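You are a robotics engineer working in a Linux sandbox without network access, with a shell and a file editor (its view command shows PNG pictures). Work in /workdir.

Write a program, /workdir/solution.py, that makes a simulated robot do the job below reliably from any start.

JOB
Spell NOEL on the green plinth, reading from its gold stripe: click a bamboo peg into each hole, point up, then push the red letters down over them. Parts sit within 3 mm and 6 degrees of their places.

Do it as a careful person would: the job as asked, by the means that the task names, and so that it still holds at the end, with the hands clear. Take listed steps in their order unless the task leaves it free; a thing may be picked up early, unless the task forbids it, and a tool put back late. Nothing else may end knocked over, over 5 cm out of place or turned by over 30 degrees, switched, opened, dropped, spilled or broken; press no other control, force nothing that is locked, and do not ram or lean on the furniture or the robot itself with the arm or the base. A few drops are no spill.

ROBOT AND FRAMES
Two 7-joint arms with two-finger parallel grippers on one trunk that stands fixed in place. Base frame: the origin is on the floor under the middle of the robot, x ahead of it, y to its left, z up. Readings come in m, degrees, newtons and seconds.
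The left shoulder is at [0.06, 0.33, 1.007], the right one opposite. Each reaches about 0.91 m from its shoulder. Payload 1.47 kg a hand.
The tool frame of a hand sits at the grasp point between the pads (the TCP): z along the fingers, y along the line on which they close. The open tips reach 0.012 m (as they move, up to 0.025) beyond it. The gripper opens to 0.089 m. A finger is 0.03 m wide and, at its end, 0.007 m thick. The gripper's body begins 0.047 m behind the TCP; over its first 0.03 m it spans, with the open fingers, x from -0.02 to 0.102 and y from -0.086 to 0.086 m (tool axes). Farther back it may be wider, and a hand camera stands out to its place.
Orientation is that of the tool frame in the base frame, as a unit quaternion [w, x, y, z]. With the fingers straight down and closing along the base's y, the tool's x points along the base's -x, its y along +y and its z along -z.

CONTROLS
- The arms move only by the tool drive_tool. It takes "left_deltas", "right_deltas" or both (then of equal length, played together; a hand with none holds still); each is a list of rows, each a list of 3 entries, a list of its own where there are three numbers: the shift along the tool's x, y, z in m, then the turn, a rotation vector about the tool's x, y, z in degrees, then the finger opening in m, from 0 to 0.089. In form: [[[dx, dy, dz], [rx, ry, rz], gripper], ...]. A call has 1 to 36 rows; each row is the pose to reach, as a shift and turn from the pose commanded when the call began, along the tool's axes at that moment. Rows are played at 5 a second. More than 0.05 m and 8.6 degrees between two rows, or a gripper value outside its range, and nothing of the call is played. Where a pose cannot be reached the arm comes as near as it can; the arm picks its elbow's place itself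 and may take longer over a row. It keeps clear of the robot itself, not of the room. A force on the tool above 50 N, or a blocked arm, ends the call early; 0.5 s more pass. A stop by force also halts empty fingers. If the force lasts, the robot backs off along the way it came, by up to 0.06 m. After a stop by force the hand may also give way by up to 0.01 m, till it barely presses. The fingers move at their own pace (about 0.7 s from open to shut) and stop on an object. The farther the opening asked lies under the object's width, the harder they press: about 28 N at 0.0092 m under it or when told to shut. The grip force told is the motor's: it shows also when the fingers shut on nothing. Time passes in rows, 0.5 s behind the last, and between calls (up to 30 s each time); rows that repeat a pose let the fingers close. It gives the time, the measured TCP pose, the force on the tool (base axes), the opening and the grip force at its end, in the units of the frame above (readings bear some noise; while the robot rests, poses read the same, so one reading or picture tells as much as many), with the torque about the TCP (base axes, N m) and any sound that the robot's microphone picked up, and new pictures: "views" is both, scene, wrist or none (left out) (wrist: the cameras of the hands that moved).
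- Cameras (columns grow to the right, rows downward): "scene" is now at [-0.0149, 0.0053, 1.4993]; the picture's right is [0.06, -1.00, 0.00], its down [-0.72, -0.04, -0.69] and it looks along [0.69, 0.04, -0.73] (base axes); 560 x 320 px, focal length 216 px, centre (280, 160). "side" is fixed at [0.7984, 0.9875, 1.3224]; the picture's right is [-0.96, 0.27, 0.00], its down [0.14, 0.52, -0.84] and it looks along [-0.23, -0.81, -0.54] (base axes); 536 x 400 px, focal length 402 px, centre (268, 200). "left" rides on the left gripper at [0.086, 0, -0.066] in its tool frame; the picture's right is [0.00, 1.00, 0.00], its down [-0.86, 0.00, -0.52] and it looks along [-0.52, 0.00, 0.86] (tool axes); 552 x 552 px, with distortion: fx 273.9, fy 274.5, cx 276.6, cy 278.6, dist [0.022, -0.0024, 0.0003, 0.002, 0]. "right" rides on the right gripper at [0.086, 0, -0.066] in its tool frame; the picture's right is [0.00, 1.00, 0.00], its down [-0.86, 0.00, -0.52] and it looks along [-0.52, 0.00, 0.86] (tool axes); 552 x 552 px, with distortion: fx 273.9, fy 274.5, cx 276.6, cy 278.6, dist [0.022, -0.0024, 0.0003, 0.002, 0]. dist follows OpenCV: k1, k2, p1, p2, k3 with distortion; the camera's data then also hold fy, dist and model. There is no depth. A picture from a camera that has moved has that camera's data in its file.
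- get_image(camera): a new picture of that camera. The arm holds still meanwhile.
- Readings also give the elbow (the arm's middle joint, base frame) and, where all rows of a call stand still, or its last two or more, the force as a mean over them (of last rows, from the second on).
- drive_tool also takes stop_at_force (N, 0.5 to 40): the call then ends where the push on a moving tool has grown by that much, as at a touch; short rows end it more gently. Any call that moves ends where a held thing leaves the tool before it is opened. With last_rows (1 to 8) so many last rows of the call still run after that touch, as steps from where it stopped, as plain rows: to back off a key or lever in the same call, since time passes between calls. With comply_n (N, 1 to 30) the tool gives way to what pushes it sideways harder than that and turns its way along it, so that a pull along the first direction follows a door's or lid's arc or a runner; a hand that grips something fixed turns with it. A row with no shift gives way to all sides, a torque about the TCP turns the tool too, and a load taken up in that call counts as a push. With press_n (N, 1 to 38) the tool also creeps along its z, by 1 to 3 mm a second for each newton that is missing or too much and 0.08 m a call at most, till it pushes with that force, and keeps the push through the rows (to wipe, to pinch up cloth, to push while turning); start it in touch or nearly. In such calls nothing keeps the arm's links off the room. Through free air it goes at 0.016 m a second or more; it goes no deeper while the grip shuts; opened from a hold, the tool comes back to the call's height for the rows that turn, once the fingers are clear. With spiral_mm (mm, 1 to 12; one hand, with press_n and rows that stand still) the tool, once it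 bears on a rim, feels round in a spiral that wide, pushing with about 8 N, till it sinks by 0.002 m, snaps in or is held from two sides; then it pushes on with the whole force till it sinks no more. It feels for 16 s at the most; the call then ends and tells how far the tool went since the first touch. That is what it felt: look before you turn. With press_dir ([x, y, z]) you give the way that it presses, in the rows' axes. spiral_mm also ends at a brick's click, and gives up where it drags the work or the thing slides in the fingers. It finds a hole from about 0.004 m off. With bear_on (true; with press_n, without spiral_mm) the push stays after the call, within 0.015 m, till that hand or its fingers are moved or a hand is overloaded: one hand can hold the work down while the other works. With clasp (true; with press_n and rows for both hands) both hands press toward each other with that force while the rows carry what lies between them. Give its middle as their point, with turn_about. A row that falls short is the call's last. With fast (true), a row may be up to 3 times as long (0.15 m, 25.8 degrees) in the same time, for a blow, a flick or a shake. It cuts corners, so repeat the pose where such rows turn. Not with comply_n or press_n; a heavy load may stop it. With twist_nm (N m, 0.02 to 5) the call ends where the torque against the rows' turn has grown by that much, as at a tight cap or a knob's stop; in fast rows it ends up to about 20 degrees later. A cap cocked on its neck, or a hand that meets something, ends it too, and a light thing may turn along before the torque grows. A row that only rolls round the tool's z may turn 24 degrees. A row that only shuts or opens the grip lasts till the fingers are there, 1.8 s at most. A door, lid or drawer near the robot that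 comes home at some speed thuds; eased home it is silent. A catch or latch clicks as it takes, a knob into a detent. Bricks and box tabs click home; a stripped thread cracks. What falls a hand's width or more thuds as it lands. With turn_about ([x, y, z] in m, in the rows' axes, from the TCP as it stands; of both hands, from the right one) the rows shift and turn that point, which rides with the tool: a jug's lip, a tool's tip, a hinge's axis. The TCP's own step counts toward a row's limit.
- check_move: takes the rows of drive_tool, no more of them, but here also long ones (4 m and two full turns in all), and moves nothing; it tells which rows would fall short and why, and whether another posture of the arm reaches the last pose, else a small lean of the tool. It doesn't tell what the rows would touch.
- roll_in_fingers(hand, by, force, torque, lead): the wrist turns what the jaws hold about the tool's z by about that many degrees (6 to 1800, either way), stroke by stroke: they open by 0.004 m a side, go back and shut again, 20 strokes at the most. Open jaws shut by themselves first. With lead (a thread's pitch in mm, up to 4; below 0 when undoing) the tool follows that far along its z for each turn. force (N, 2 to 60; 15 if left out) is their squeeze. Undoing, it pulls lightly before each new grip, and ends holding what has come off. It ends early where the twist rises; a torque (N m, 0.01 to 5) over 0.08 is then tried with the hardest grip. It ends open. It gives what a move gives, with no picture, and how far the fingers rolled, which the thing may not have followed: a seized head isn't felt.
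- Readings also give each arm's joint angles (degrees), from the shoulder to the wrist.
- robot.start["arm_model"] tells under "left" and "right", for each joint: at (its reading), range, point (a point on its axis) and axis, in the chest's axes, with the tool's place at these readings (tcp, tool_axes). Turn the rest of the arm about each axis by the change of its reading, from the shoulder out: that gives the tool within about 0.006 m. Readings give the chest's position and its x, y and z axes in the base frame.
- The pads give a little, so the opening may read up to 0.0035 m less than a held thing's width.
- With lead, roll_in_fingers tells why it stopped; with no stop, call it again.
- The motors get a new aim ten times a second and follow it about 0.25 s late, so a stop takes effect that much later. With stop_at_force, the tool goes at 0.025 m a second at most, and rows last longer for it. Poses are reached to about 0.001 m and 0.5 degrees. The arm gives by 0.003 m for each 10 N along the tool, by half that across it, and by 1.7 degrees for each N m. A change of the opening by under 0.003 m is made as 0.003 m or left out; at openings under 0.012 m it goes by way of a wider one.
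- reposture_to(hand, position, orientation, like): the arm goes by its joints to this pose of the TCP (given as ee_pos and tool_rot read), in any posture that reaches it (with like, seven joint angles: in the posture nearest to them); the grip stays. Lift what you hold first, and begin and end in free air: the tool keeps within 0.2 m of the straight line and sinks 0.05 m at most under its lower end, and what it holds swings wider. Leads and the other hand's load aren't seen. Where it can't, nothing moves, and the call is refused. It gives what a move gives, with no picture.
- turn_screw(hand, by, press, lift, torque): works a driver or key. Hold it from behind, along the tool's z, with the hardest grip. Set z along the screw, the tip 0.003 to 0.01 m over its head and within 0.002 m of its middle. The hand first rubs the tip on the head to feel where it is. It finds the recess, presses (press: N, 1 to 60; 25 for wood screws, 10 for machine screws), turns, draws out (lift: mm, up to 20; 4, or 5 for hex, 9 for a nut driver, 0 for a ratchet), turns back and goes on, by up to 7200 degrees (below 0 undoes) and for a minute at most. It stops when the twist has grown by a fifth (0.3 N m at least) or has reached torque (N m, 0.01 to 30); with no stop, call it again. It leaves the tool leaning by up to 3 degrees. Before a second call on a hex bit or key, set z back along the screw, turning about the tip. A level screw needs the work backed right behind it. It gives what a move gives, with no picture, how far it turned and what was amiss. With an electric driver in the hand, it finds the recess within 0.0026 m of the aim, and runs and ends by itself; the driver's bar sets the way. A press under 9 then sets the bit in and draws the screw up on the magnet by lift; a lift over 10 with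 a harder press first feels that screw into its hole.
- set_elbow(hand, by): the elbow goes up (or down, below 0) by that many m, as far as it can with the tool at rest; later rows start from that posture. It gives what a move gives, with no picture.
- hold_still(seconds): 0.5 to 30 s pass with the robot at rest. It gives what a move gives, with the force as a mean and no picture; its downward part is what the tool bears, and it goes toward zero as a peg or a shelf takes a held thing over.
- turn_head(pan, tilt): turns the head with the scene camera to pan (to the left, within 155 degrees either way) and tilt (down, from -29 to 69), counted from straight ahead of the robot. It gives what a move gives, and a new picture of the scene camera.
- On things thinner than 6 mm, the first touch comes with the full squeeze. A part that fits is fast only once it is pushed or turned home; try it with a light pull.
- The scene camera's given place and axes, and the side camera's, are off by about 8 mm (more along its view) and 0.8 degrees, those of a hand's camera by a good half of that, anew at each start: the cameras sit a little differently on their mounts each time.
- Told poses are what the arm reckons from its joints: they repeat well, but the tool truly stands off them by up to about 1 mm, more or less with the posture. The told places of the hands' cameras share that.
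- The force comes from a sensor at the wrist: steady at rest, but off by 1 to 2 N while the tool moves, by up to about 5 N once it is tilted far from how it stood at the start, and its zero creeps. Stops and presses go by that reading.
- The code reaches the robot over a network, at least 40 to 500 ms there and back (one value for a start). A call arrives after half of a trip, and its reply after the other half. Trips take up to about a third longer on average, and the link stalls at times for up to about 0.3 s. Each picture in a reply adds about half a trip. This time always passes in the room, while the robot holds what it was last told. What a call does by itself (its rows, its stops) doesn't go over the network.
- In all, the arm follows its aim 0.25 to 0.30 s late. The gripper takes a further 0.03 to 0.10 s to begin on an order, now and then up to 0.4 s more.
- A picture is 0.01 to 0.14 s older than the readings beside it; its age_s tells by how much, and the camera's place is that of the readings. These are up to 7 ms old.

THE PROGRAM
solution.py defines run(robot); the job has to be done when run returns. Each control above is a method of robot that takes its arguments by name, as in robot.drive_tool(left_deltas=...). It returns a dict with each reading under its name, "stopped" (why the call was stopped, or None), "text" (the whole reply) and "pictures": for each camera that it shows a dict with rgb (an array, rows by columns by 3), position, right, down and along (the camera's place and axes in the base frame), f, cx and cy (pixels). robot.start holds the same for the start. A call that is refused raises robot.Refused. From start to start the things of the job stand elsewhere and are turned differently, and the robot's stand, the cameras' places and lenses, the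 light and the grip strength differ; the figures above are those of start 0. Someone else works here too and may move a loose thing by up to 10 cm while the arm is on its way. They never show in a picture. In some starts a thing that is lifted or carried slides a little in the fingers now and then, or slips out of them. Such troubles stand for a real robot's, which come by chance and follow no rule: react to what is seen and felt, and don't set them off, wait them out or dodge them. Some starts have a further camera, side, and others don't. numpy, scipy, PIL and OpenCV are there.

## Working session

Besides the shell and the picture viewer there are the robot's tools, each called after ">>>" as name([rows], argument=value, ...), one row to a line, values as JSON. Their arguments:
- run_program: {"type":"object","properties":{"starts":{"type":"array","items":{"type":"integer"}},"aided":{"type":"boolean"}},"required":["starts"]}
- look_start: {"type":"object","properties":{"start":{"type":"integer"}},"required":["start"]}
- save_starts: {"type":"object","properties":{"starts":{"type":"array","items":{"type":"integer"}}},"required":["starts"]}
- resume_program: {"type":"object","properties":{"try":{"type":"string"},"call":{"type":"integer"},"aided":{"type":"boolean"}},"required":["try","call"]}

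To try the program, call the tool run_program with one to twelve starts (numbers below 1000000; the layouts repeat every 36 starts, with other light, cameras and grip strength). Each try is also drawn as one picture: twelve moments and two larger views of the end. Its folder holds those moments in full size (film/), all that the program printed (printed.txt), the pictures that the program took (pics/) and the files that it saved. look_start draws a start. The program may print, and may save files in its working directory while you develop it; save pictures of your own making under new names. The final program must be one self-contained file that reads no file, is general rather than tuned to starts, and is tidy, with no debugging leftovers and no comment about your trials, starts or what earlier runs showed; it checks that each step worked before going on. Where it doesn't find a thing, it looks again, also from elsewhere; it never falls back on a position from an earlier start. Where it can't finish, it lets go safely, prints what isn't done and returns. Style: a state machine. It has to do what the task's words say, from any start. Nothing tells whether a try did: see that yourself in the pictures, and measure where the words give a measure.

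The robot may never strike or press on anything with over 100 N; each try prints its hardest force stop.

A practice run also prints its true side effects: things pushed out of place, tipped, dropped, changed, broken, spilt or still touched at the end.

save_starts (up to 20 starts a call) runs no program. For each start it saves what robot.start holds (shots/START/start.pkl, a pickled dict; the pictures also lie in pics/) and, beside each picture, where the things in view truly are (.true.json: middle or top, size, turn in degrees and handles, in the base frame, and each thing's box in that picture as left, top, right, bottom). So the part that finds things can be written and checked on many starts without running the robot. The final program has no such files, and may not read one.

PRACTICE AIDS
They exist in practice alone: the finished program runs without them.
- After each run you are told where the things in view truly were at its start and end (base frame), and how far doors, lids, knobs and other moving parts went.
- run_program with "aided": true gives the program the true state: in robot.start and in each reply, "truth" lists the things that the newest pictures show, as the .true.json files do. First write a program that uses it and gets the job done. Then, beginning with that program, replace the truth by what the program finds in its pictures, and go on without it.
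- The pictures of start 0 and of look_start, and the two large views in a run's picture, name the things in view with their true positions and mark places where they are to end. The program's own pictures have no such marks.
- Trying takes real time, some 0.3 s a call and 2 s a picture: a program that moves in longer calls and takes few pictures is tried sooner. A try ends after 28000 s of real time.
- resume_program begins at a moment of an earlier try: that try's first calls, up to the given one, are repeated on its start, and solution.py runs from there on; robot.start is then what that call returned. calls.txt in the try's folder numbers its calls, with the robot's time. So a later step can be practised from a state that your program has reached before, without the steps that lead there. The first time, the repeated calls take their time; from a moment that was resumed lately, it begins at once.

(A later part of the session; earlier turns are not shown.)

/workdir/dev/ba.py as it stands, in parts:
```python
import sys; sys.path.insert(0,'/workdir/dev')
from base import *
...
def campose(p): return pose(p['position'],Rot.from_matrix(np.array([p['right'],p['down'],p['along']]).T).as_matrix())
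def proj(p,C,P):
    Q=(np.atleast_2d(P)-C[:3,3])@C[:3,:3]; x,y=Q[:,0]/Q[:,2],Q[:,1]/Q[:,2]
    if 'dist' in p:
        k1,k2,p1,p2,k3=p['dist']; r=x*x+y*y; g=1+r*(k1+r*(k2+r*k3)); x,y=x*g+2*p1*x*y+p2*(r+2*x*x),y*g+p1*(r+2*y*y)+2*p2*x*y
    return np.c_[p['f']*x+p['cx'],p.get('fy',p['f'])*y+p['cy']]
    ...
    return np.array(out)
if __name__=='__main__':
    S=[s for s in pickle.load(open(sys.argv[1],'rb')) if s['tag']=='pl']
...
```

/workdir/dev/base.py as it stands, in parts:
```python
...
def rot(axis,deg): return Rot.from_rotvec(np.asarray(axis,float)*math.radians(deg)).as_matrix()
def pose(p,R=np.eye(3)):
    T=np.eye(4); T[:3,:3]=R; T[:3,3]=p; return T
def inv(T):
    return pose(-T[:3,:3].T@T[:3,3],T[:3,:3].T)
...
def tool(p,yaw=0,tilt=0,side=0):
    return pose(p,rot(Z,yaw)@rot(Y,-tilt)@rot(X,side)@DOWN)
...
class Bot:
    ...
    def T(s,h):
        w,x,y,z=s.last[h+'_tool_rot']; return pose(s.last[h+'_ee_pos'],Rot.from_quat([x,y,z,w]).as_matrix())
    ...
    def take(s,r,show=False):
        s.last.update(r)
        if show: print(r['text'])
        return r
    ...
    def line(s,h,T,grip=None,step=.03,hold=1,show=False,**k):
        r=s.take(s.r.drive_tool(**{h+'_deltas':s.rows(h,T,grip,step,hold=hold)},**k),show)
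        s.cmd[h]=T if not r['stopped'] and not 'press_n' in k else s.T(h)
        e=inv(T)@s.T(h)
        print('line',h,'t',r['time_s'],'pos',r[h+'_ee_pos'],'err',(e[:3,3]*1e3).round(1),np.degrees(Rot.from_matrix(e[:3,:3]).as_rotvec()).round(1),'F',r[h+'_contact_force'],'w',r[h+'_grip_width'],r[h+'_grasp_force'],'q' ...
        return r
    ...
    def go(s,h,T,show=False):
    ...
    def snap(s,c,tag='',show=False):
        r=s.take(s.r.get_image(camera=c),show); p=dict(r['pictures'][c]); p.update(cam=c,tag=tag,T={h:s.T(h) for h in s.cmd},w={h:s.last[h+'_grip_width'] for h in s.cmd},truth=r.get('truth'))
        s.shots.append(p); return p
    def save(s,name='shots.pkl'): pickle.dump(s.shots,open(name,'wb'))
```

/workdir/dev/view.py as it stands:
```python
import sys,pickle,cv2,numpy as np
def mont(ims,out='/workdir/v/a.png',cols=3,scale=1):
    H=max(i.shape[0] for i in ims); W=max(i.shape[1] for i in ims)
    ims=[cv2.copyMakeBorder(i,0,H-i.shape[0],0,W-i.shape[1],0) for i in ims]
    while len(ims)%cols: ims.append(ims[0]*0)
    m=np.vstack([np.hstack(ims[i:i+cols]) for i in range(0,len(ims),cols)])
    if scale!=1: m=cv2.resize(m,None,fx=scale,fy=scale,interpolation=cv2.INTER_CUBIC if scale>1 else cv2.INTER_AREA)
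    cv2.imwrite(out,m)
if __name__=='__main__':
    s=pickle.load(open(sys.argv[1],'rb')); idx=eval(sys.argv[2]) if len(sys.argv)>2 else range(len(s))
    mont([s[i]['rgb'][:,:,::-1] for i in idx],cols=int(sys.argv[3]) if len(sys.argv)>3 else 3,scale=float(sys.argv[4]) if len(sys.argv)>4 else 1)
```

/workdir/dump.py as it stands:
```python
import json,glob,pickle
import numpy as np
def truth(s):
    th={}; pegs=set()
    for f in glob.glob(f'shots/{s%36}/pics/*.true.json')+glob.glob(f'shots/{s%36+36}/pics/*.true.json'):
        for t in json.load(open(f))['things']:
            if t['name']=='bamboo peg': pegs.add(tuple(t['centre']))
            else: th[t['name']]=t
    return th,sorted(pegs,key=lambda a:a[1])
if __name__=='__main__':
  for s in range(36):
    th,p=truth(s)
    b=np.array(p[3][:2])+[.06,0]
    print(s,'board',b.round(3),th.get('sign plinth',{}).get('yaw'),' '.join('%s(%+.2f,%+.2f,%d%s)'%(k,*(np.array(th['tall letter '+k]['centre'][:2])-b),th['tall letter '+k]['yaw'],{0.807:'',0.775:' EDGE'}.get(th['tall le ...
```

```bash
cd /workdir; cat > dev/e2.py <<'E'
def look(p,t,roll=0):
    z=np.array(t,float)-p; z/=np.linalg.norm(z); x=np.cross(z,Z); x/=np.linalg.norm(x)
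    C=pose(p,np.array([x,np.cross(z,x),z]).T@rot(Z,roll))
    return C@inv(pose([.086,0,-.066],np.array([[0,1,0],[-.8562,0,-.5166],[-.5166,0,.8562]]).T))
def run(robot):
    b=Bot(robot)
    b.go('right',tool([.40,-.45,1.05],20))
    b.go('left',tool([.53,.0,.95]))
    for g in (.089,.07,.04,.02,.008,0):
        b.line('left',tool([.585,.05,.812]),grip=g,hold=5)
        r=b.line('left',tool([.585,.05,.78]),step=.002,stop_at_force=3,show=g==0)
        r=b.take(robot.hold_still(seconds=.5)); print('TOUCH',g,r['left_ee_pos'],r['left_contact_force'],r['left_grip_width'])
        b.line('left',tool([.585,.05,.812]))
    b.line('left',tool([.5,.1,1.0]))
    b.go('left',tool([.5,.1,1.0],90))
    b.go('right',look(np.array([.5,-.12,1.04]),[.5,.1,1.04],180))
    for g in (.089,.07,.03,.008):
        b.line('left',tool([.5,.1,1.0],90),grip=g,hold=5); b.snap('right','g'); b.snap('left','own')
    b.line('left',tool([.5,.1,1.0],0),grip=.089,hold=5); b.snap('right','g')
    b.save()
E
cat dev/base.py dev/e2.py > solution.py
```

```text
(no output)
```

>>> run_program(starts=[2], aided=true)

```text
start 2: the program ran to its end; ended at 69 s after 43 calls; force stops 0; side effects: none; picture: runs/005_start2/film.png
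truly, at the start (base frame, m): tall letter n middle [0.488, -0.346, 0.807], turned 132.0 degrees; tall letter o middle [0.561, 0.326, 0.807], turned 79.0 degrees; tall letter e middle [0.625, -0.249, 0.807], turned -139.0 degrees; tall letter l middle [0.552, 0.243, 0.807], turned 174.0 degrees; bamboo peg middle [0.475, 0.1, 0.771], turned -90.0 degrees; bamboo peg middle [0.475, 0.06, 0.771], turned -90.0 degrees; bamboo peg middle [0.475, 0.02, 0.771], turned -90.0 degrees; bamboo peg middle [0.475, -0.02, 0.771], turned -90.0 degrees; bamboo peg middle [0.475, -0.06, 0.771], turned -90.0 degrees; bamboo peg middle [0.475, -0.1, 0.771], turned -90.0 degrees; bamboo peg middle [0.475, -0.14, 0.771], turned -90.0 degrees; sign plinth middle [0.595, -0.02, 0.764], turned -90.0 degrees; sign kit board middle [0.535, -0.02, 0.752], turned -90.0 degrees; foam letter b middle [0.783, -0.044, 0.761], turned 171.0 degrees; number one template middle [0.803, 0.166, 0.74], turned -90.0 degrees; set square middle [0.786, 0.091, 0.741], turned -178.0 degrees
truly, at the end (base frame, m): tall letter n middle [0.488, -0.346, 0.807], turned 132.0 degrees; tall letter o middle [0.561, 0.326, 0.807], turned 79.0 degrees; tall letter e middle [0.625, -0.249, 0.807], turned -139.0 degrees; tall letter l middle [0.552, 0.243, 0.807], turned 174.0 degrees; bamboo peg middle [0.475, 0.1, 0.771], turned -90.0 degrees; bamboo peg middle [0.475, 0.06, 0.771], turned -90.0 degrees; bamboo peg middle [0.475, 0.02, 0.771], turned -90.0 degrees; bamboo peg middle [0.475, -0.02, 0.771], turned -90.0 degrees; bamboo peg middle [0.475, -0.06, 0.771], turned -90.0 degrees; bamboo peg middle [0.475, -0.1, 0.771], turned -90.0 degrees; bamboo peg middle [0.475, -0.14, 0.771], turned -90.0 degrees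; sign plinth middle [0.595, -0.02, 0.764], turned -90.0 degrees; sign kit board middle [0.535, -0.02, 0.752], turned -90.0 degrees; foam crumb middle [0.71, 0.076, 0.741], turned -150.0 degrees; number one template middle [0.803, 0.166, 0.74], turned -90.0 degrees; foam letter b middle [0.783, -0.044, 0.761], turned 171.0 degrees
150.3]
left_elbow: [0.2513, 0.2369, 1.215]
right_ee_pos: [0.3997, -0.4499, 1.0501]
right_tool_rot: [0.001, -0.173, 0.985, -0.001]
right_contact_force: [0.1, 0.0, -0.3]
right_ft_torque: [0.0, 0.01, 0.0]
right_grip_width: 0.0889
right_grasp_force: 0.1
right_joint angles: [-13.4, -23.3, -4.9, 126.0, -2.1, 77.1, 142.6]
right_elbow: [-0.0071, -0.319, 1.297]
left joints allow a turn about the tool's z of: [50.0, -360.0]
chest position: [-0.0001, 0.0001, 1.0069]
chest axes: [[1.0, 0.0, 0.0], [0.0, 1.0, 0.0], [0.0, 0.0, 1.0]]
head pan, tilt: [-0.6, 51.1]
stopped in row 9 (left hand): the force on the tool changed by as much as was asked; the commanded pose now lies on the row's line, as far along as the tool got
line left t 46.1 pos [0.5854, 0.0495, 0.8002] err [ -0.4  -0.5 -20.2] [ 0.1  0.3 -0.1] F [-0.4, 0.5, 0.6] w 0.0 23.1 q [24.9, 35.4, 3.7, 96.0, -2.6, 48.9, -150.3] stopped in row 9 (left hand): the force on the tool changed by as much as was asked; the commanded pose now lies on the row's line, as far along as the tool got
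TOUCH 0 [0.5854, 0.0495, 0.8002] [-0.2, 0.4, 0.2] 0.0
line left t 48.1 pos [0.5842, 0.0504, 0.812] err [0.8 0.4 0. ] [ 0.1 -0.2  0.3] F [-0.1, 0.3, -0.2] w 0.0 22.7 q [24.8, 33.8, 3.9, 96.7, -2.9, 49.4, -150.5] None
line left t 50.5 pos [0.499, 0.1006, 0.9997] err [1.  0.6 0.3] [ 0.1 -0.2  0.3] F [-0.1, 0.5, 0.2] w 0.0 22.5 q [21.8, 3.6, 6.0, 107.3, -0.4, 68.8, -152.5] None
go left t 53.0 err [ 0.1  0.  -0.2] [-0.  -0.2  0.1] like [ 22.   4.   6. 107.  -0.  69. -62.] q [23.5, 4.1, 4.4, 106.6, -0.6, 69.4, -62.1] None
go right t 55.2 err [-0.3  0.3  0.6] [-0.1  0.1  0.1] like [ 16.  -2.   0. 118.  66.  64.  75.] q [15.2, -2.3, 1.5, 117.7, 66.1, 63.8, 75.0] None
line left t 57.5 pos [0.4999, 0.1, 1.0] err [0.  0.1 0. ] [-0.  -0.2  0.2] F [-0.3, 0.5, 0.2] w 0.0889 0.1 q [23.5, 4.1, 4.4, 106.7, -0.6, 69.4, -62.2] None
line left t 59.7 pos [0.4999, 0.1, 1.0] err [0.  0.1 0. ] [-0.  -0.2  0.2] F [-0.3, 0.4, 0.2] w 0.0694 0.0 q [23.5, 4.1, 4.4, 106.7, -0.6, 69.4, -62.2] None
line left t 62.1 pos [0.4999, 0.1, 1.0] err [0.  0.1 0. ] [-0.  -0.2  0.2] F [-0.3, 0.5, 0.4] w 0.0296 0.0 q [23.5, 4.1, 4.4, 106.7, -0.6, 69.4, -62.2] None
line left t 64.3 pos [0.4999, 0.1, 1.0] err [0.  0.1 0. ] [-0.  -0.2  0.2] F [-0.3, 0.4, 0.3] w 0.0074 0.1 q [23.5, 4.1, 4.4, 106.7, -0.6, 69.4, -62.2] None
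line left t 69.1 pos [0.4997, 0.0997, 0.9999] err [ 0.3 -0.3  0.1] [ 0.1 -0.1 -0.2] F [0.1, 0.4, 0.0] w 0.0885 0.0 q [20.2, 3.9, 7.7, 107.0, -0.6, 69.0, -151.7] None
```

```bash
cd /workdir; grep TOUCH runs/005_start2/printed.txt; python3 dev/view.py runs/005_start2/shots.pkl "[0,2,4,6,8,1,3,5,7]" 3 0.9
```

```text
TOUCH 0.089 [0.5849, 0.0501, 0.7878] [-0.1, 0.2, 0.1] 0.0889
TOUCH 0.07 [0.5852, 0.0496, 0.7946] [-0.2, 0.6, 0.1] 0.0698
TOUCH 0.04 [0.585, 0.05, 0.8001] [-0.2, 0.2, 0.2] 0.0402
TOUCH 0.02 [0.585, 0.0495, 0.8011] [0.2, 0.3, 0.2] 0.0199
TOUCH 0.008 [0.5852, 0.0509, 0.8009] [-0.1, 0.5, 0.7] 0.0082
TOUCH 0 [0.5854, 0.0495, 0.8002] [-0.2, 0.4, 0.2] 0.0
```

View /workdir/v/a.png

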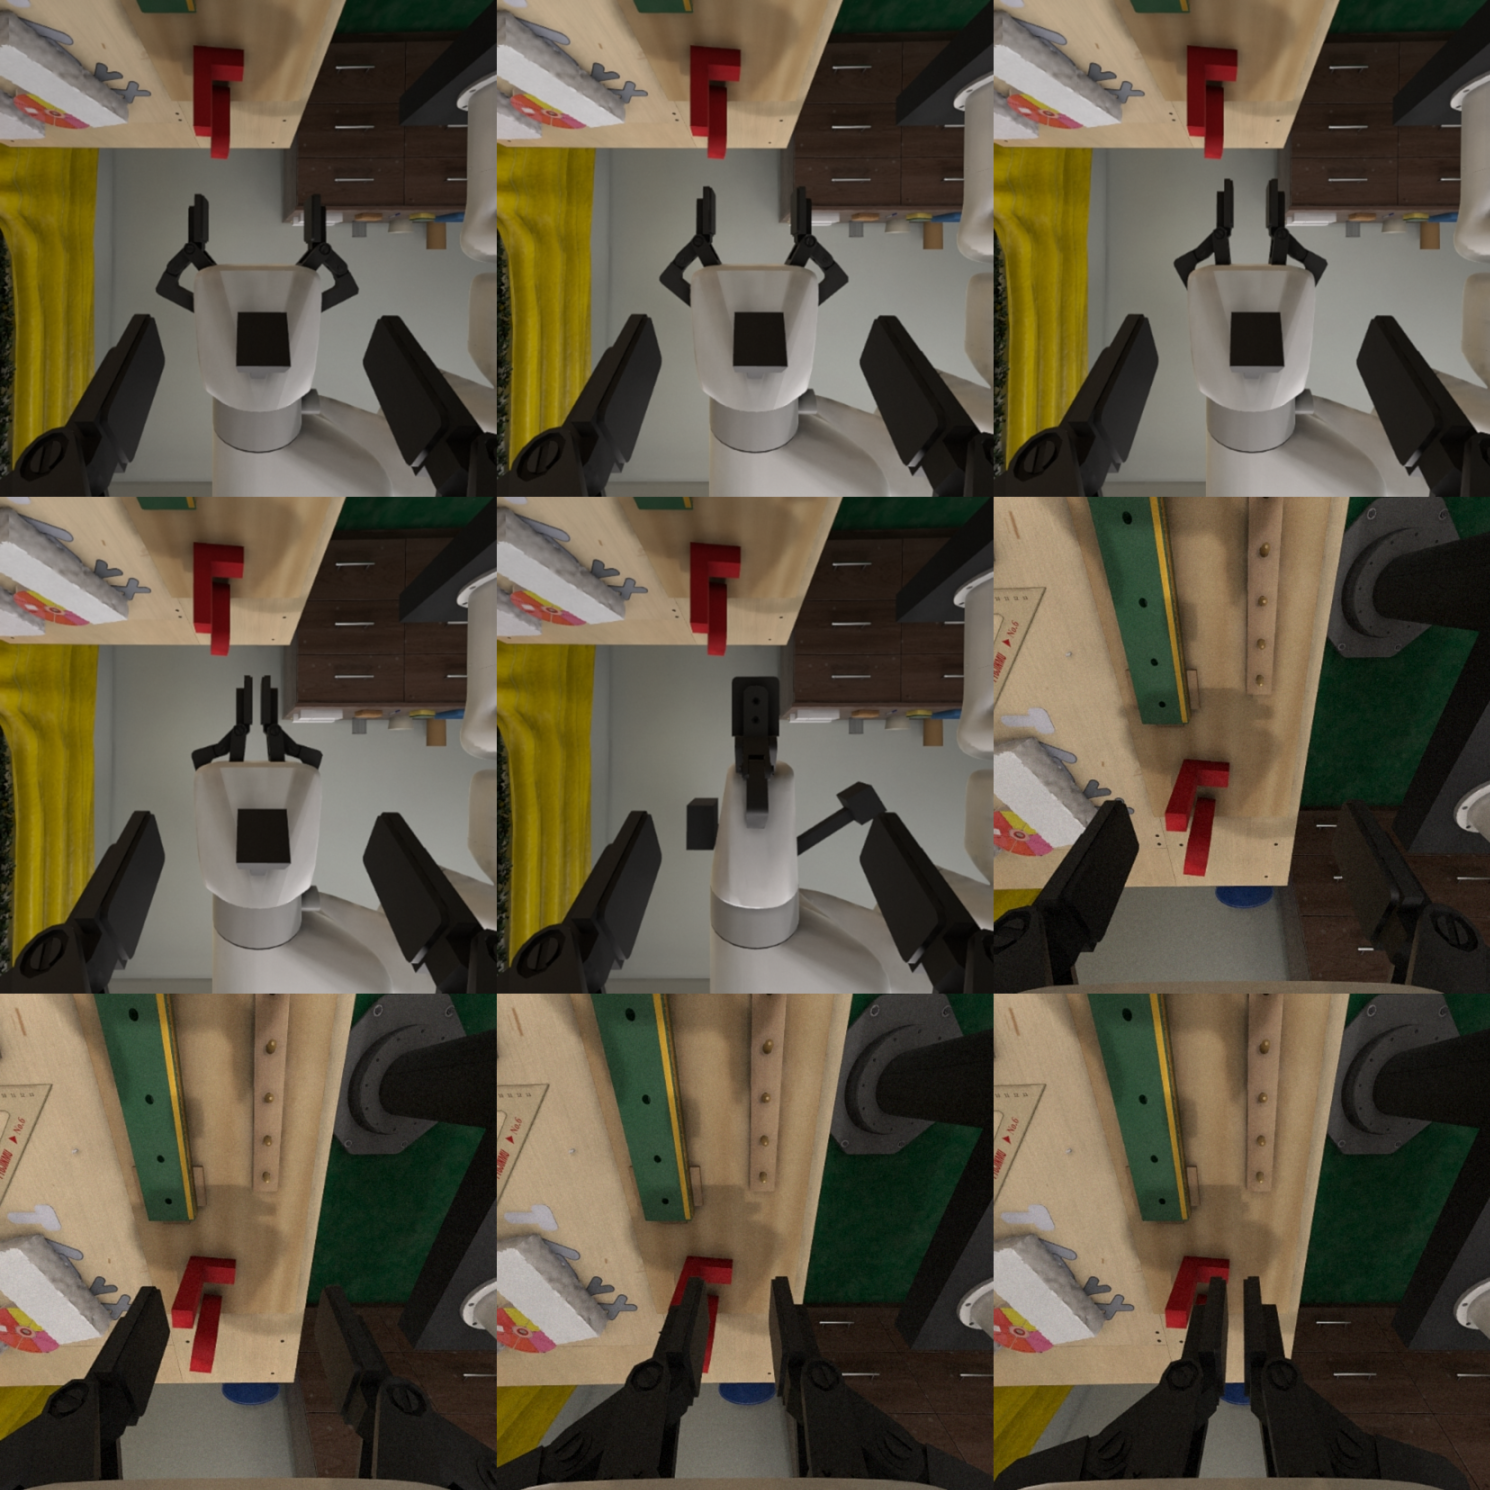

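```bash
cd /workdir; cat > dev/rect.py <<'E'
import sys; sys.path.insert(0,'/workdir/dev')
from ba import *
from view import mont
def rect(s,C,T,ur,vr,res=.0004,grid=.01,axes=(0,1),w=0):
    u=np.arange(ur[0],ur[1],res); v=np.arange(vr[1],vr[0],-res); U,V=np.meshgrid(u,v)
    P=np.full((U.size,3),float(w)); P[:,axes[0]]=U.ravel(); P[:,axes[1]]=V.ravel()
    px=proj(s,C,P@T[:3,:3].T+T[:3,3]).reshape(*U.shape,2).astype(np.float32)
    im=cv2.remap(s['rgb'][:,:,::-1].copy(),px,None,cv2.INTER_CUBIC); im=(255*(im/255.)**.65).astype(np.uint8); o=im.copy()
    if grid:
        for a in np.arange(np.ceil(ur[0]/grid),ur[1]/grid):
            x=int(round((a*grid-ur[0])/res)); cv2.line(o,(x,0),(x,9999),(0,255,255) if a%5==0 else (255,255,0),1)
        for a in np.arange(np.ceil(vr[0]/grid),vr[1]/grid):
            y=int(round((vr[1]-a*grid)/res)); cv2.line(o,(0,y),(9999,y),(0,255,255) if a%5==0 else (255,255,0),1)
            if a%2==0: cv2.putText(im,'%d'%round(a*grid*1e3),(0,y),0,.4,(255,255,255))
        for a in np.arange(np.ceil(ur[0]/grid),ur[1]/grid):
            if a%2==0: cv2.putText(im,'%d'%round(a*grid*1e3),(int((a*grid-ur[0])/res),10),0,.35,(255,255,255))
        im=cv2.addWeighted(im,.72,o,.28,0)
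    return im
if __name__=='__main__':
    S=pickle.load(open('runs/005_start2/shots.pkl','rb'))
    ims=[rect(S[i],campose(S[i]),S[i]['T']['left'],(-.11,.11),(-.2,.04),axes=(1,2)) for i in (0,2,4,6)]+[rect(S[8],campose(S[8]),S[8]['T']['left'],(-.1,.12),(-.2,.04),axes=(0,2))]
    mont(ims,cols=3)
E
python3 dev/rect.py
```

```text
(no output)
```

View /workdir/v/a.png

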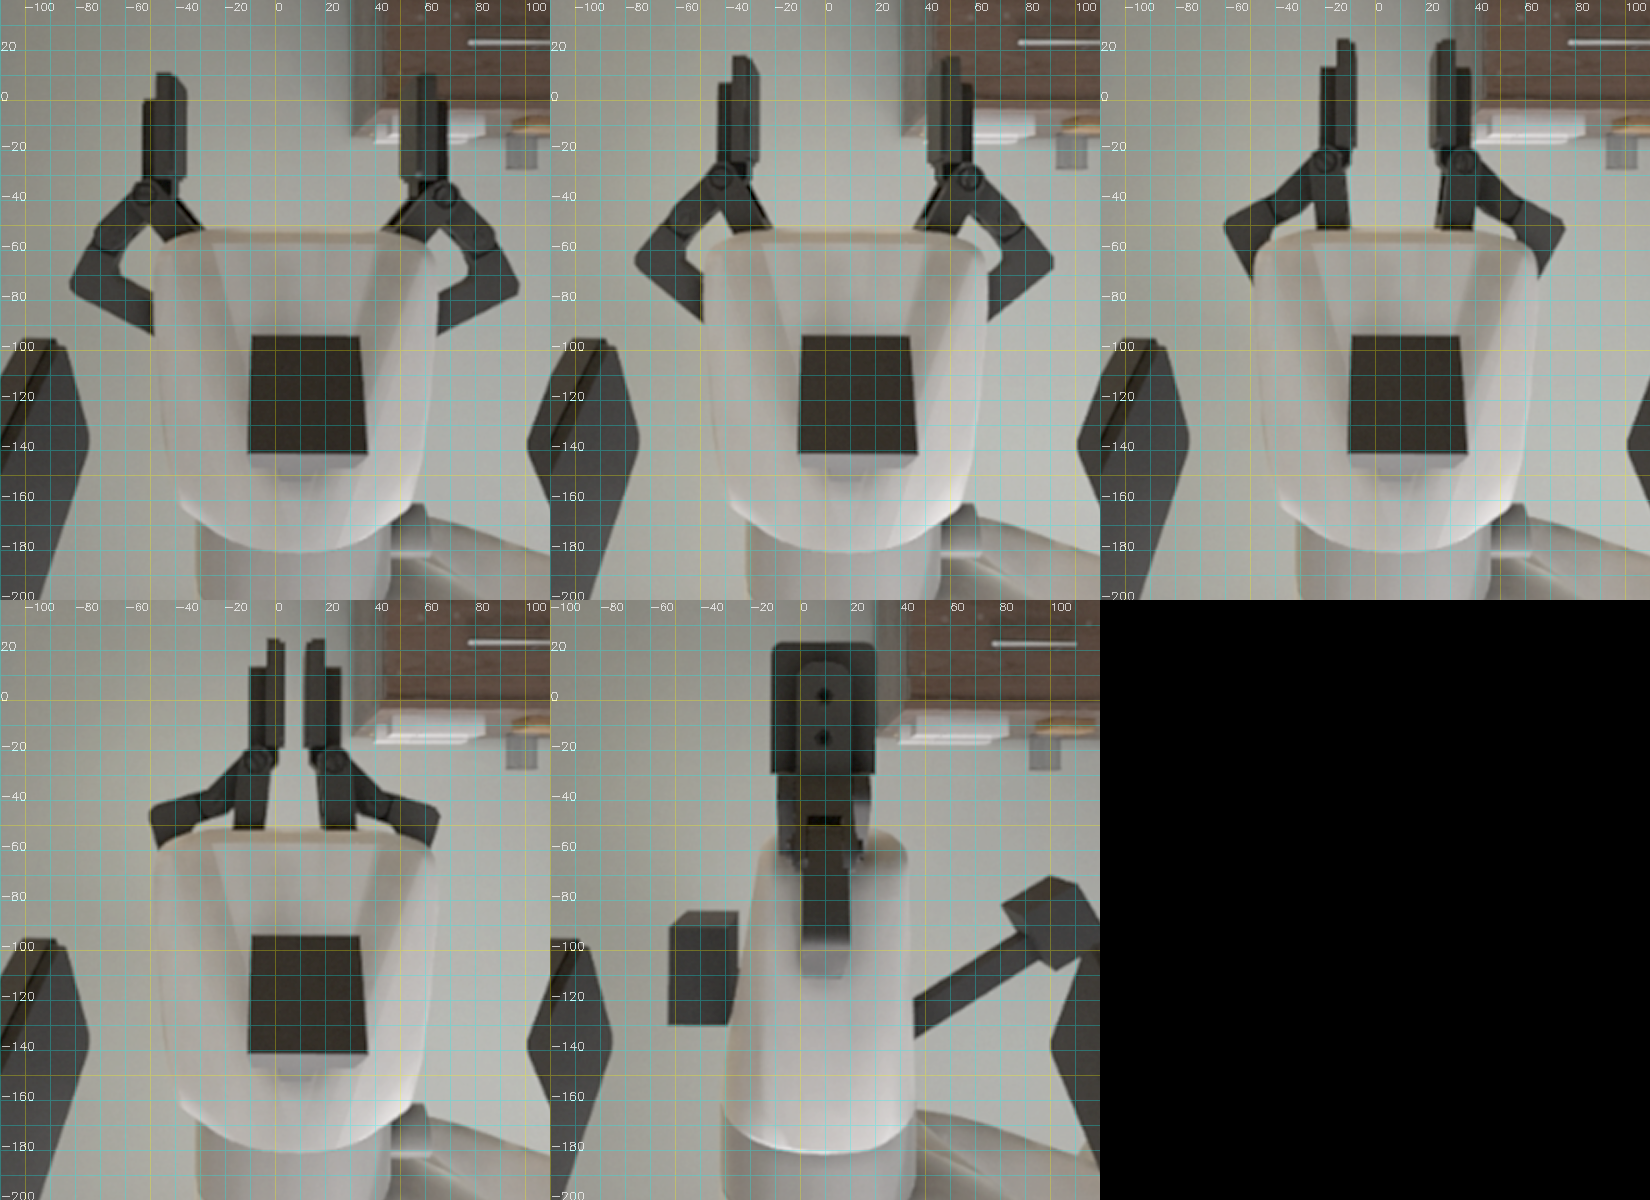

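```bash
cd /workdir
cat > dev/e3.py <<'E'
HY=np.array([148,98,41,-20,-52,-100.5,-141.5])*1e-3
def extra(r):
    L=[l for l in r['text'].split('\n') if not l.split(':')[0] in r and not l.startswith(('left joints','right joints'))]
    print('   >>',L,[k for k in r if not k.startswith(('left','right','chest','head')) and k not in('text','stopped','time_s','pictures','truth')])
def run(robot):
    b=Bot(robot)
    b.go('right',tool([.40,-.45,1.05],20))
    b.go('left',tool([.5,.05,.9]))
    for i,(tilt,off,mode) in enumerate([(0,(0,0),'stop'),(30,(0,0),'stop'),(30,(0,0),'spiral'),(30,(.002,0),'spiral'),(30,(0,.003),'spiral'),(30,(.001,.001),'press')]):
        print('PEG',i,tilt,off,mode)
        t=math.radians(tilt); dep=.025*math.cos(t)+.015*math.sin(t)
        P=np.array([.475,.1-.04*i,.776+dep]); H=np.array([.595+off[0],-.02+HY[i]+off[1],.776+.024+dep])
        b.line('left',tool(P+.04*Z,0,tilt),grip=.024,hold=3); b.snap('left','pre')
        b.line('left',tool(P,0,tilt),step=.01)
        b.line('left',tool(P,0,tilt),grip=0,hold=3); 
        extra(b.line('left',tool(P+.04*Z,0,tilt),step=.01))
        b.line('left',tool(H+.012*Z,0,tilt)); b.snap('left','held')
        dn=b.cmd['left'][:3,:3].T@-Z
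        if mode=='stop':
            for f in (3,6,10,20):
                r=b.line('left',tool(H-.026*Z,0,tilt),step=.002,stop_at_force=f,hold=0); extra(r); print('  depth',H[2]-r['left_ee_pos'][2])
        else:
            b.line('left',tool(H+.002*Z,0,tilt),step=.005)
            k=dict(spiral_mm=4) if mode=='spiral' else {}
            r=b.line('left',b.cmd['left'],hold=15,press_n=20,press_dir=dn.tolist(),**k); extra(r); print('  depth',H[2]-r['left_ee_pos'][2])
        b.snap('left','in')
        extra(b.line('left',b.cmd['left'],grip=.02,hold=3))
        T=b.cmd['left'].copy(); T[2,3]+=.05; b.line('left',T,step=.01)
    b.line('left',tool([.58,0,.87],0,20),grip=.089); p=b.snap('left','end'); print([t for t in p['truth'] if 'peg' in t['name']])
    b.save()
E
cat dev/base.py dev/e3.py > solution.py
```

```text
(no output)
```

>>> run_program(starts=[2], aided=true)

```text
start 2: the program ran to its end; ended at 148 s after 80 calls; force stops 0; side effects: none; picture: runs/006_start2/film.png
truly, at the start (base frame, m): tall letter n middle [0.488, -0.346, 0.807], turned 132.0 degrees; tall letter o middle [0.561, 0.326, 0.807], turned 79.0 degrees; tall letter e middle [0.625, -0.249, 0.807], turned -139.0 degrees; tall letter l middle [0.552, 0.243, 0.807], turned 174.0 degrees; bamboo peg middle [0.475, 0.1, 0.771], turned -90.0 degrees; bamboo peg middle [0.475, 0.06, 0.771], turned -90.0 degrees; bamboo peg middle [0.475, 0.02, 0.771], turned -90.0 degrees; bamboo peg middle [0.475, -0.02, 0.771], turned -90.0 degrees; bamboo peg middle [0.475, -0.06, 0.771], turned -90.0 degrees; bamboo peg middle [0.475, -0.1, 0.771], turned -90.0 degrees; bamboo peg middle [0.475, -0.14, 0.771], turned -90.0 degrees; sign plinth middle [0.595, -0.02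, 0.764], turned -90.0 degrees; sign kit board middle [0.535, -0.02, 0.752], turned -90.0 degrees; foam letter b middle [0.783, -0.044, 0.761], turned 171.0 degrees; number one template middle [0.803, 0.166, 0.74], turned -90.0 degrees; set square middle [0.786, 0.091, 0.741], turned -178.0 degrees
truly, at the end (base frame, m): tall letter n middle [0.488, -0.346, 0.807], turned 132.0 degrees; tall letter o middle [0.561, 0.326, 0.807], turned 79.0 degrees; tall letter e middle [0.625, -0.249, 0.807], turned -139.0 degrees; tall letter l middle [0.552, 0.243, 0.807], turned 174.0 degrees; bamboo peg middle [0.594, 0.127, 0.782], turned -89.0 degrees; bamboo peg middle [0.594, 0.077, 0.783], turned -90.0 degrees; bamboo peg middle [0.594, 0.02, 0.776], turned -90.0 degrees; bamboo peg middle [0.594, -0.042, 0.777], turned -78.0 degrees; bamboo peg middle [0.592, -0.073, 0.791], turned -62.0 degrees; bamboo peg middle [0.622, -0.123, 0.78], turned 97.0 degrees; bamboo peg middle [0.475, -0.14, 0.771], turned -90.0 degrees; sign plinth middle [0.594, -0.021, 0.764], turned -90.0 degrees; sign kit board middle [0.535, -0.02, 0.752], turned -90.0 degrees; foam crumb middle [0.71, 0.076, 0.741], turned -150.0 degrees; foam letter b middle [0.783, -0.044, 0.761], turned 171.0 degrees; ballpoint pen middle [0.773, -0.113, 0.744], turned -180.0 degrees
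F [0.2, 0.0, -0.6] w 0.0242 0.1 q [49.6, 28.5, 0.5, 112.5, -52.2, 29.1, -85.7] None
line left t 133.0 pos [0.4744, -0.0996, 0.8054] err [ 0.4  0.4 -0.5] [0.  0.2 0. ] F [0.2, -0.1, -0.6] w 0.0082 27.4 q [49.6, 28.5, 0.5, 112.5, -52.2, 29.1, -85.7] None
line left t 134.8 pos [0.4749, -0.0997, 0.8449] err [0.2 0.3 0.2] [0.  0.2 0. ] F [0.4, -0.3, -0.9] w 0.0082 27.6 q [48.0, 23.8, 2.9, 112.7, -47.9, 32.8, -90.9] None
   >> [] []
line left t 136.5 pos [0.5955, -0.1188, 0.8401] err [1.  0.7 0.7] [0.  0.2 0. ] F [0.3, 0.1, -0.8] w 0.0082 27.7 q [41.7, 40.1, 2.7, 88.7, -39.9, 35.4, -106.7] None
line left t 137.8 pos [0.5957, -0.1191, 0.8303] err [0.7 0.4 0.6] [0.  0.2 0. ] F [0.2, 0.0, -0.7] w 0.0082 28.3 q [41.8, 41.2, 2.4, 88.5, -40.4, 34.5, -106.0] None
line left t 141.6 pos [0.6008, -0.1195, 0.8212] err [ 0.8  0.  11. ] [ 0.1 -0.9 -0.4] F [0.2, 4.8, 20.0] w 0.0082 27.6 q [42.3, 42.6, 1.3, 88.0, -41.9, 32.8, -104.0] None
   >> [] []
  depth 0.007950635094611025
line left t 144.1 pos [0.6003, -0.1195, 0.8212] err [ 0.4  0.  -0.3] [ 0.1  0.  -0. ] F [0.3, -0.1, -0.7] w 0.0199 0.0 q [42.3, 42.4, 1.3, 88.3, -42.1, 32.7, -103.8] None
   >> [] []
line left t 145.9 pos [0.5964, -0.1195, 0.8517] err [13.8  0.1 14.5] [-0.3  0.9  0.2] F [0.0, -0.4, -0.7] w 0.0199 0.0 q [41.1, 39.3, 3.7, 88.0, -39.7, 36.9, -107.2] None
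line left t 147.7 pos [0.5759, 0.0003, 0.8526] err [ 9.8  0.3 14.9] [-0.4  1.2  0.5] F [0.2, 0.1, -0.3] w 0.0889 0.0 q [24.7, 26.0, 11.2, 107.2, -28.2, 34.8, -124.7] None
[{'name': 'bamboo peg', 'centre': [0.594, 0.127, 0.782], 'size': [0.008, 0.008, 0.038], 'yaw': -89.0, 'tilt': 0, 'foot_top_z': [0.763, 0.801]}, {'name': 'bamboo peg', 'centre': [0.594, 0.077, 0.783], 'size': [0.008, 0.008, 0.038], 'yaw': -90.0, 'tilt': 0, 'foot_top_z': [0.764, 0.802]}, {'name': 'bamboo peg', 'centre': [0.594, 0.02, 0.776], 'size': [0.008, 0.008, 0.038], 'yaw': -90.0, 'tilt': 0, 'foot_top_z': [0.757, 0.795]}, {'name': 'bamboo peg', 'centre': [0.594, -0.042, 0.777], 'size': [0.008, 0.008, 0.038], 'yaw': -78.0, 'tilt': 0, 'foot_top_z': [0.758, 0.796]}, {'name': 'bamboo peg', 'centre': [0.592, -0.073, 0.791], 'size': [0.008, 0.008, 0.038], 'yaw': -62.0, 'tilt': 7, 'foot_top_z': [0.772, 0.811]}, {'name': 'bamboo peg', 'centre': [0.622, -0.123, 0.78], 'size': [0.008, 0.008, 0.038], 'yaw': 97.0, 'tilt': 90, 'foot_top_z': [0.775, 0.785]}, {'name': 'bamboo peg', 'centre': [0.475, -0.14, 0.771], 'size': [0.008, 0.008, 0.038], 'yaw': -90.0, 'tilt': 0, 'foot_top_z': [0.752, 0.79]}]
```

```bash
cd /workdir; sed -e 's/ q \[[^]]*\]//' -e 's/^line left //' -e 's/stopped in row.*got/STOP/' runs/006_start2/printed.txt | grep -v '>> \[\] \[\]' | awk '/^PEG/{n=0} {n++; if(n==1||n>6) print}' | cut -c1-330 | head -75; python3 dev/view.py runs/006_start2/shots.pkl "[0,1,2,3,4,5,14,17,18]" 3 0.9
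```

```text
go right t 6.3 err [-0.1 -0.   0.1] [-0.1 -0.1  0.1] like [-13. -23.  -5. 126.  -2.  77. 143.] None
PEG 0 0 (0, 0) stop
t 18.8 pos [0.5952, 0.1279, 0.8239] err [ -0.2  -0.1 -24.9] [ 0.3 -0.1 -0.2] F [-0.2, 0.3, 0.3] w 0.0082 28.2 STOP
   >> [] ['stopped in row 9 (left hand)']
  depth 0.001100000000000101
t 20.1 pos [0.5954, 0.1275, 0.8237] err [ -0.4  -0.5 -24.7] [ 0.3 -0.1 -0.2] F [0.1, 0.2, 0.0] w 0.0082 27.8 STOP
   >> [] ['stopped in row 4 (left hand)']
  depth 0.0013000000000000789
t 22.9 pos [0.5953, 0.1278, 0.8117] err [ -0.3  -0.2 -12.7] [-0.2 -0.2  0.3] F [-0.1, -0.1, 0.9] w 0.0082 27.9 STOP
   >> [] ['stopped in row 11 (left hand)']
  depth 0.01330000000000009
t 24.8 pos [0.5962, 0.1279, 0.8076] err [-1.2 -0.1 -8.6] [ 0.1 -0.3 -0.2] F [-2.3, 0.5, 13.1] w 0.0082 28.5 None
  depth 0.017400000000000082
t 26.9 pos [0.5962, 0.128, 0.8073] err [-1.2  0.  -8.3] [ 0.1 -0.3 -0.2] F [0.2, 0.3, 0.2] w 0.0195 0.0 None
t 28.9 pos [0.5948, 0.1286, 0.8487] err [0.2 0.6 0.3] [ 0.1  0.2 -0.2] F [-0.2, 0.4, 0.2] w 0.0195 0.2 None
PEG 1 30 (0, 0) stop
t 40.9 pos [0.5948, 0.0781, 0.8246] err [-10.6   0.1 -18.7] [-0.   0.5 -0.1] F [0.3, -0.3, 0.3] w 0.0082 27.3 STOP
   >> [] ['stopped in row 11 (left hand)']
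  depth 0.004550635094611066
t 42.7 pos [0.5949, 0.0783, 0.8177] err [ -7.2   0.3 -12.7] [ 0.1  0.2 -0.1] F [0.5, -0.6, 0.4] w 0.0082 28.0 STOP
   >> [] ['stopped in row 6 (left hand)']
  depth 0.011450635094611084
t 44.2 pos [0.5947, 0.0784, 0.8177] err [ -7.    0.4 -12.8] [-0.2  0.2  0.1] F [-0.2, -1.8, 0.5] w 0.0082 28.1 STOP
   >> [] ['stopped in row 5 (left hand)']
  depth 0.011450635094611084
t 46.4 pos [0.5965, 0.0782, 0.8113] err [-5.4  0.2 -6.3] [-0.  -0.3 -0.1] F [-2.5, -0.1, 12.1] w 0.0082 28.0 None
  depth 0.017850635094611045
t 48.5 pos [0.5964, 0.0785, 0.8114] err [-5.3  0.5 -6.4] [ 0.1 -0.3 -0.3] F [0.4, -0.1, -0.5] w 0.0195 0.0 None
t 50.5 pos [0.595, 0.0787, 0.8531] err [0.  0.7 0. ] [-0.  -0.3 -0.1] F [0.2, -0.1, -0.5] w 0.0195 0.0 None
PEG 2 30 (0, 0) spiral
t 60.9 pos [0.5946, 0.0217, 0.8305] err [0.7 0.7 0.4] [-0.  -0.3 -0.1] F [0.2, -0.2, -0.2] w 0.0082 28.3 None
t 64.8 pos [0.5953, 0.0213, 0.8049] err [12.9  0.3 22.9] [-0.1 -0.2 -0.1] F [-0.1, 0.3, 1.6] w 0.0082 28.2 stopped in row 16 (left hand): it sank and bears again, or is held from two sides; the commanded pose is now the measured one
   >> [] ['the left tool went since the first touch', 'heard', 'stopped in row 16 (left hand)']
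  depth 0.024250635094611117
t 66.5 pos [0.5965, 0.0211, 0.805] err [-1.1 -0.2  0.5] [0. 0. 0.] F [0.3, 0.3, 0.1] w 0.0195 0.1 None
t 68.5 pos [0.5957, 0.0207, 0.854] err [ 0.1 -0.6  1. ] [0. 0. 0.] F [0.2, -0.2, -0.4] w 0.0195 0.0 None
PEG 3 30 (0.002, 0) spiral
t 78.9 pos [0.5979, -0.0405, 0.831] err [-0.7 -0.5  0.6] [ 0.1  0.1 -0. ] F [0.5, -0.1, -0.3] w 0.0082 28.2 None
t 92.2 pos [0.595, -0.0398, 0.8048] err [14.9  0.2 21.8] [ 0.2  0.5 -0.4] F [0.4, -0.1, 0.7] w 0.0082 28.0 stopped in row 16 (left hand): it sank and bears again, or is held from two sides; the commanded pose is now the measured one
   >> [] ['the left tool went since the first touch', 'heard', 'stopped in row 16 (left hand)']
  depth 0.024350635094611106
t 93.9 pos [0.596, -0.0401, 0.8054] err [-1.2 -0.3 -0. ] [ 0.1  0.  -0. ] F [0.4, -0.4, 0.8] w 0.0195 0.1 None
t 95.9 pos [0.5958, -0.0395, 0.8548] err [-0.7  0.3  0.4] [ 0.1  0.  -0. ] F [0.6, -0.1, -0.6] w 0.0199 0.2 None
PEG 4 30 (0, 0.003) spiral
t 106.3 pos [0.5953, -0.0682, 0.8308] err [-0.1  0.8  0.5] [ 0.2  0.2 -0.1] F [0.3, -0.2, -0.3] w 0.0082 28.2 None
t 123.7 pos [0.593, -0.0737, 0.817] err [ 8.8 -4.7 11.3] [ 0.6 -0.3  0.1] F [1.8, -0.6, 1.1] w 0.0082 28.1 None
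   >> [] ['the left tool went since the first touch']
  depth 0.012150635094611117
t 125.4 pos [0.5927, -0.073, 0.8161] err [0.7 0.7 0.6] [0.  0.5 0.1] F [0.4, -0.2, -0.7] w 0.0199 0.1 None
t 127.2 pos [0.5921, -0.0737, 0.8664] err [ 1.1 -0.   0.1] [ 0.   0.5 -0. ] F [0.4, -0.2, -0.8] w 0.0199 0.0 None
PEG 5 30 (0.001, 0.001) press
t 137.8 pos [0.5957, -0.1191, 0.8303] err [0.7 0.4 0.6] [0.  0.2 0. ] F [0.2, 0.0, -0.7] w 0.0082 28.3 None
t 141.6 pos [0.6008, -0.1195, 0.8212] err [ 0.8  0.  11. ] [ 0.1 -0.9 -0.4] F [0.2, 4.8, 20.0] w 0.0082 27.6 None
  depth 0.007950635094611025
t 144.1 pos [0.6003, -0.1195, 0.8212] err [ 0.4  0.  -0.3] [ 0.1  0.  -0. ] F [0.3, -0.1, -0.7] w 0.0199 0.0 None
t 145.9 pos [0.5964, -0.1195, 0.8517] err [13.8  0.1 14.5] [-0.3  0.9  0.2] F [0.0, -0.4, -0.7] w 0.0199 0.0 None
t 147.7 pos [0.5759, 0.0003, 0.8526] err [ 9.8  0.3 14.9] [-0.4  1.2  0.5] F [0.2, 0.1, -0.3] w 0.0889 0.0 None
[{'name': 'bamboo peg', 'centre': [0.594, 0.127, 0.782], 'size': [0.008, 0.008, 0.038], 'yaw': -89.0, 'tilt': 0, 'foot_top_z': [0.763, 0.801]}, {'name': 'bamboo peg', 'centre': [0.594, 0.077, 0.783], 'size': [0.008, 0.008, 0.038], 'yaw': -90.0, 'tilt': 0, 'foot_top_z': [0.764, 0.802]}, {'name': 'bamboo peg', 'centre': [0.594, 0.
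```

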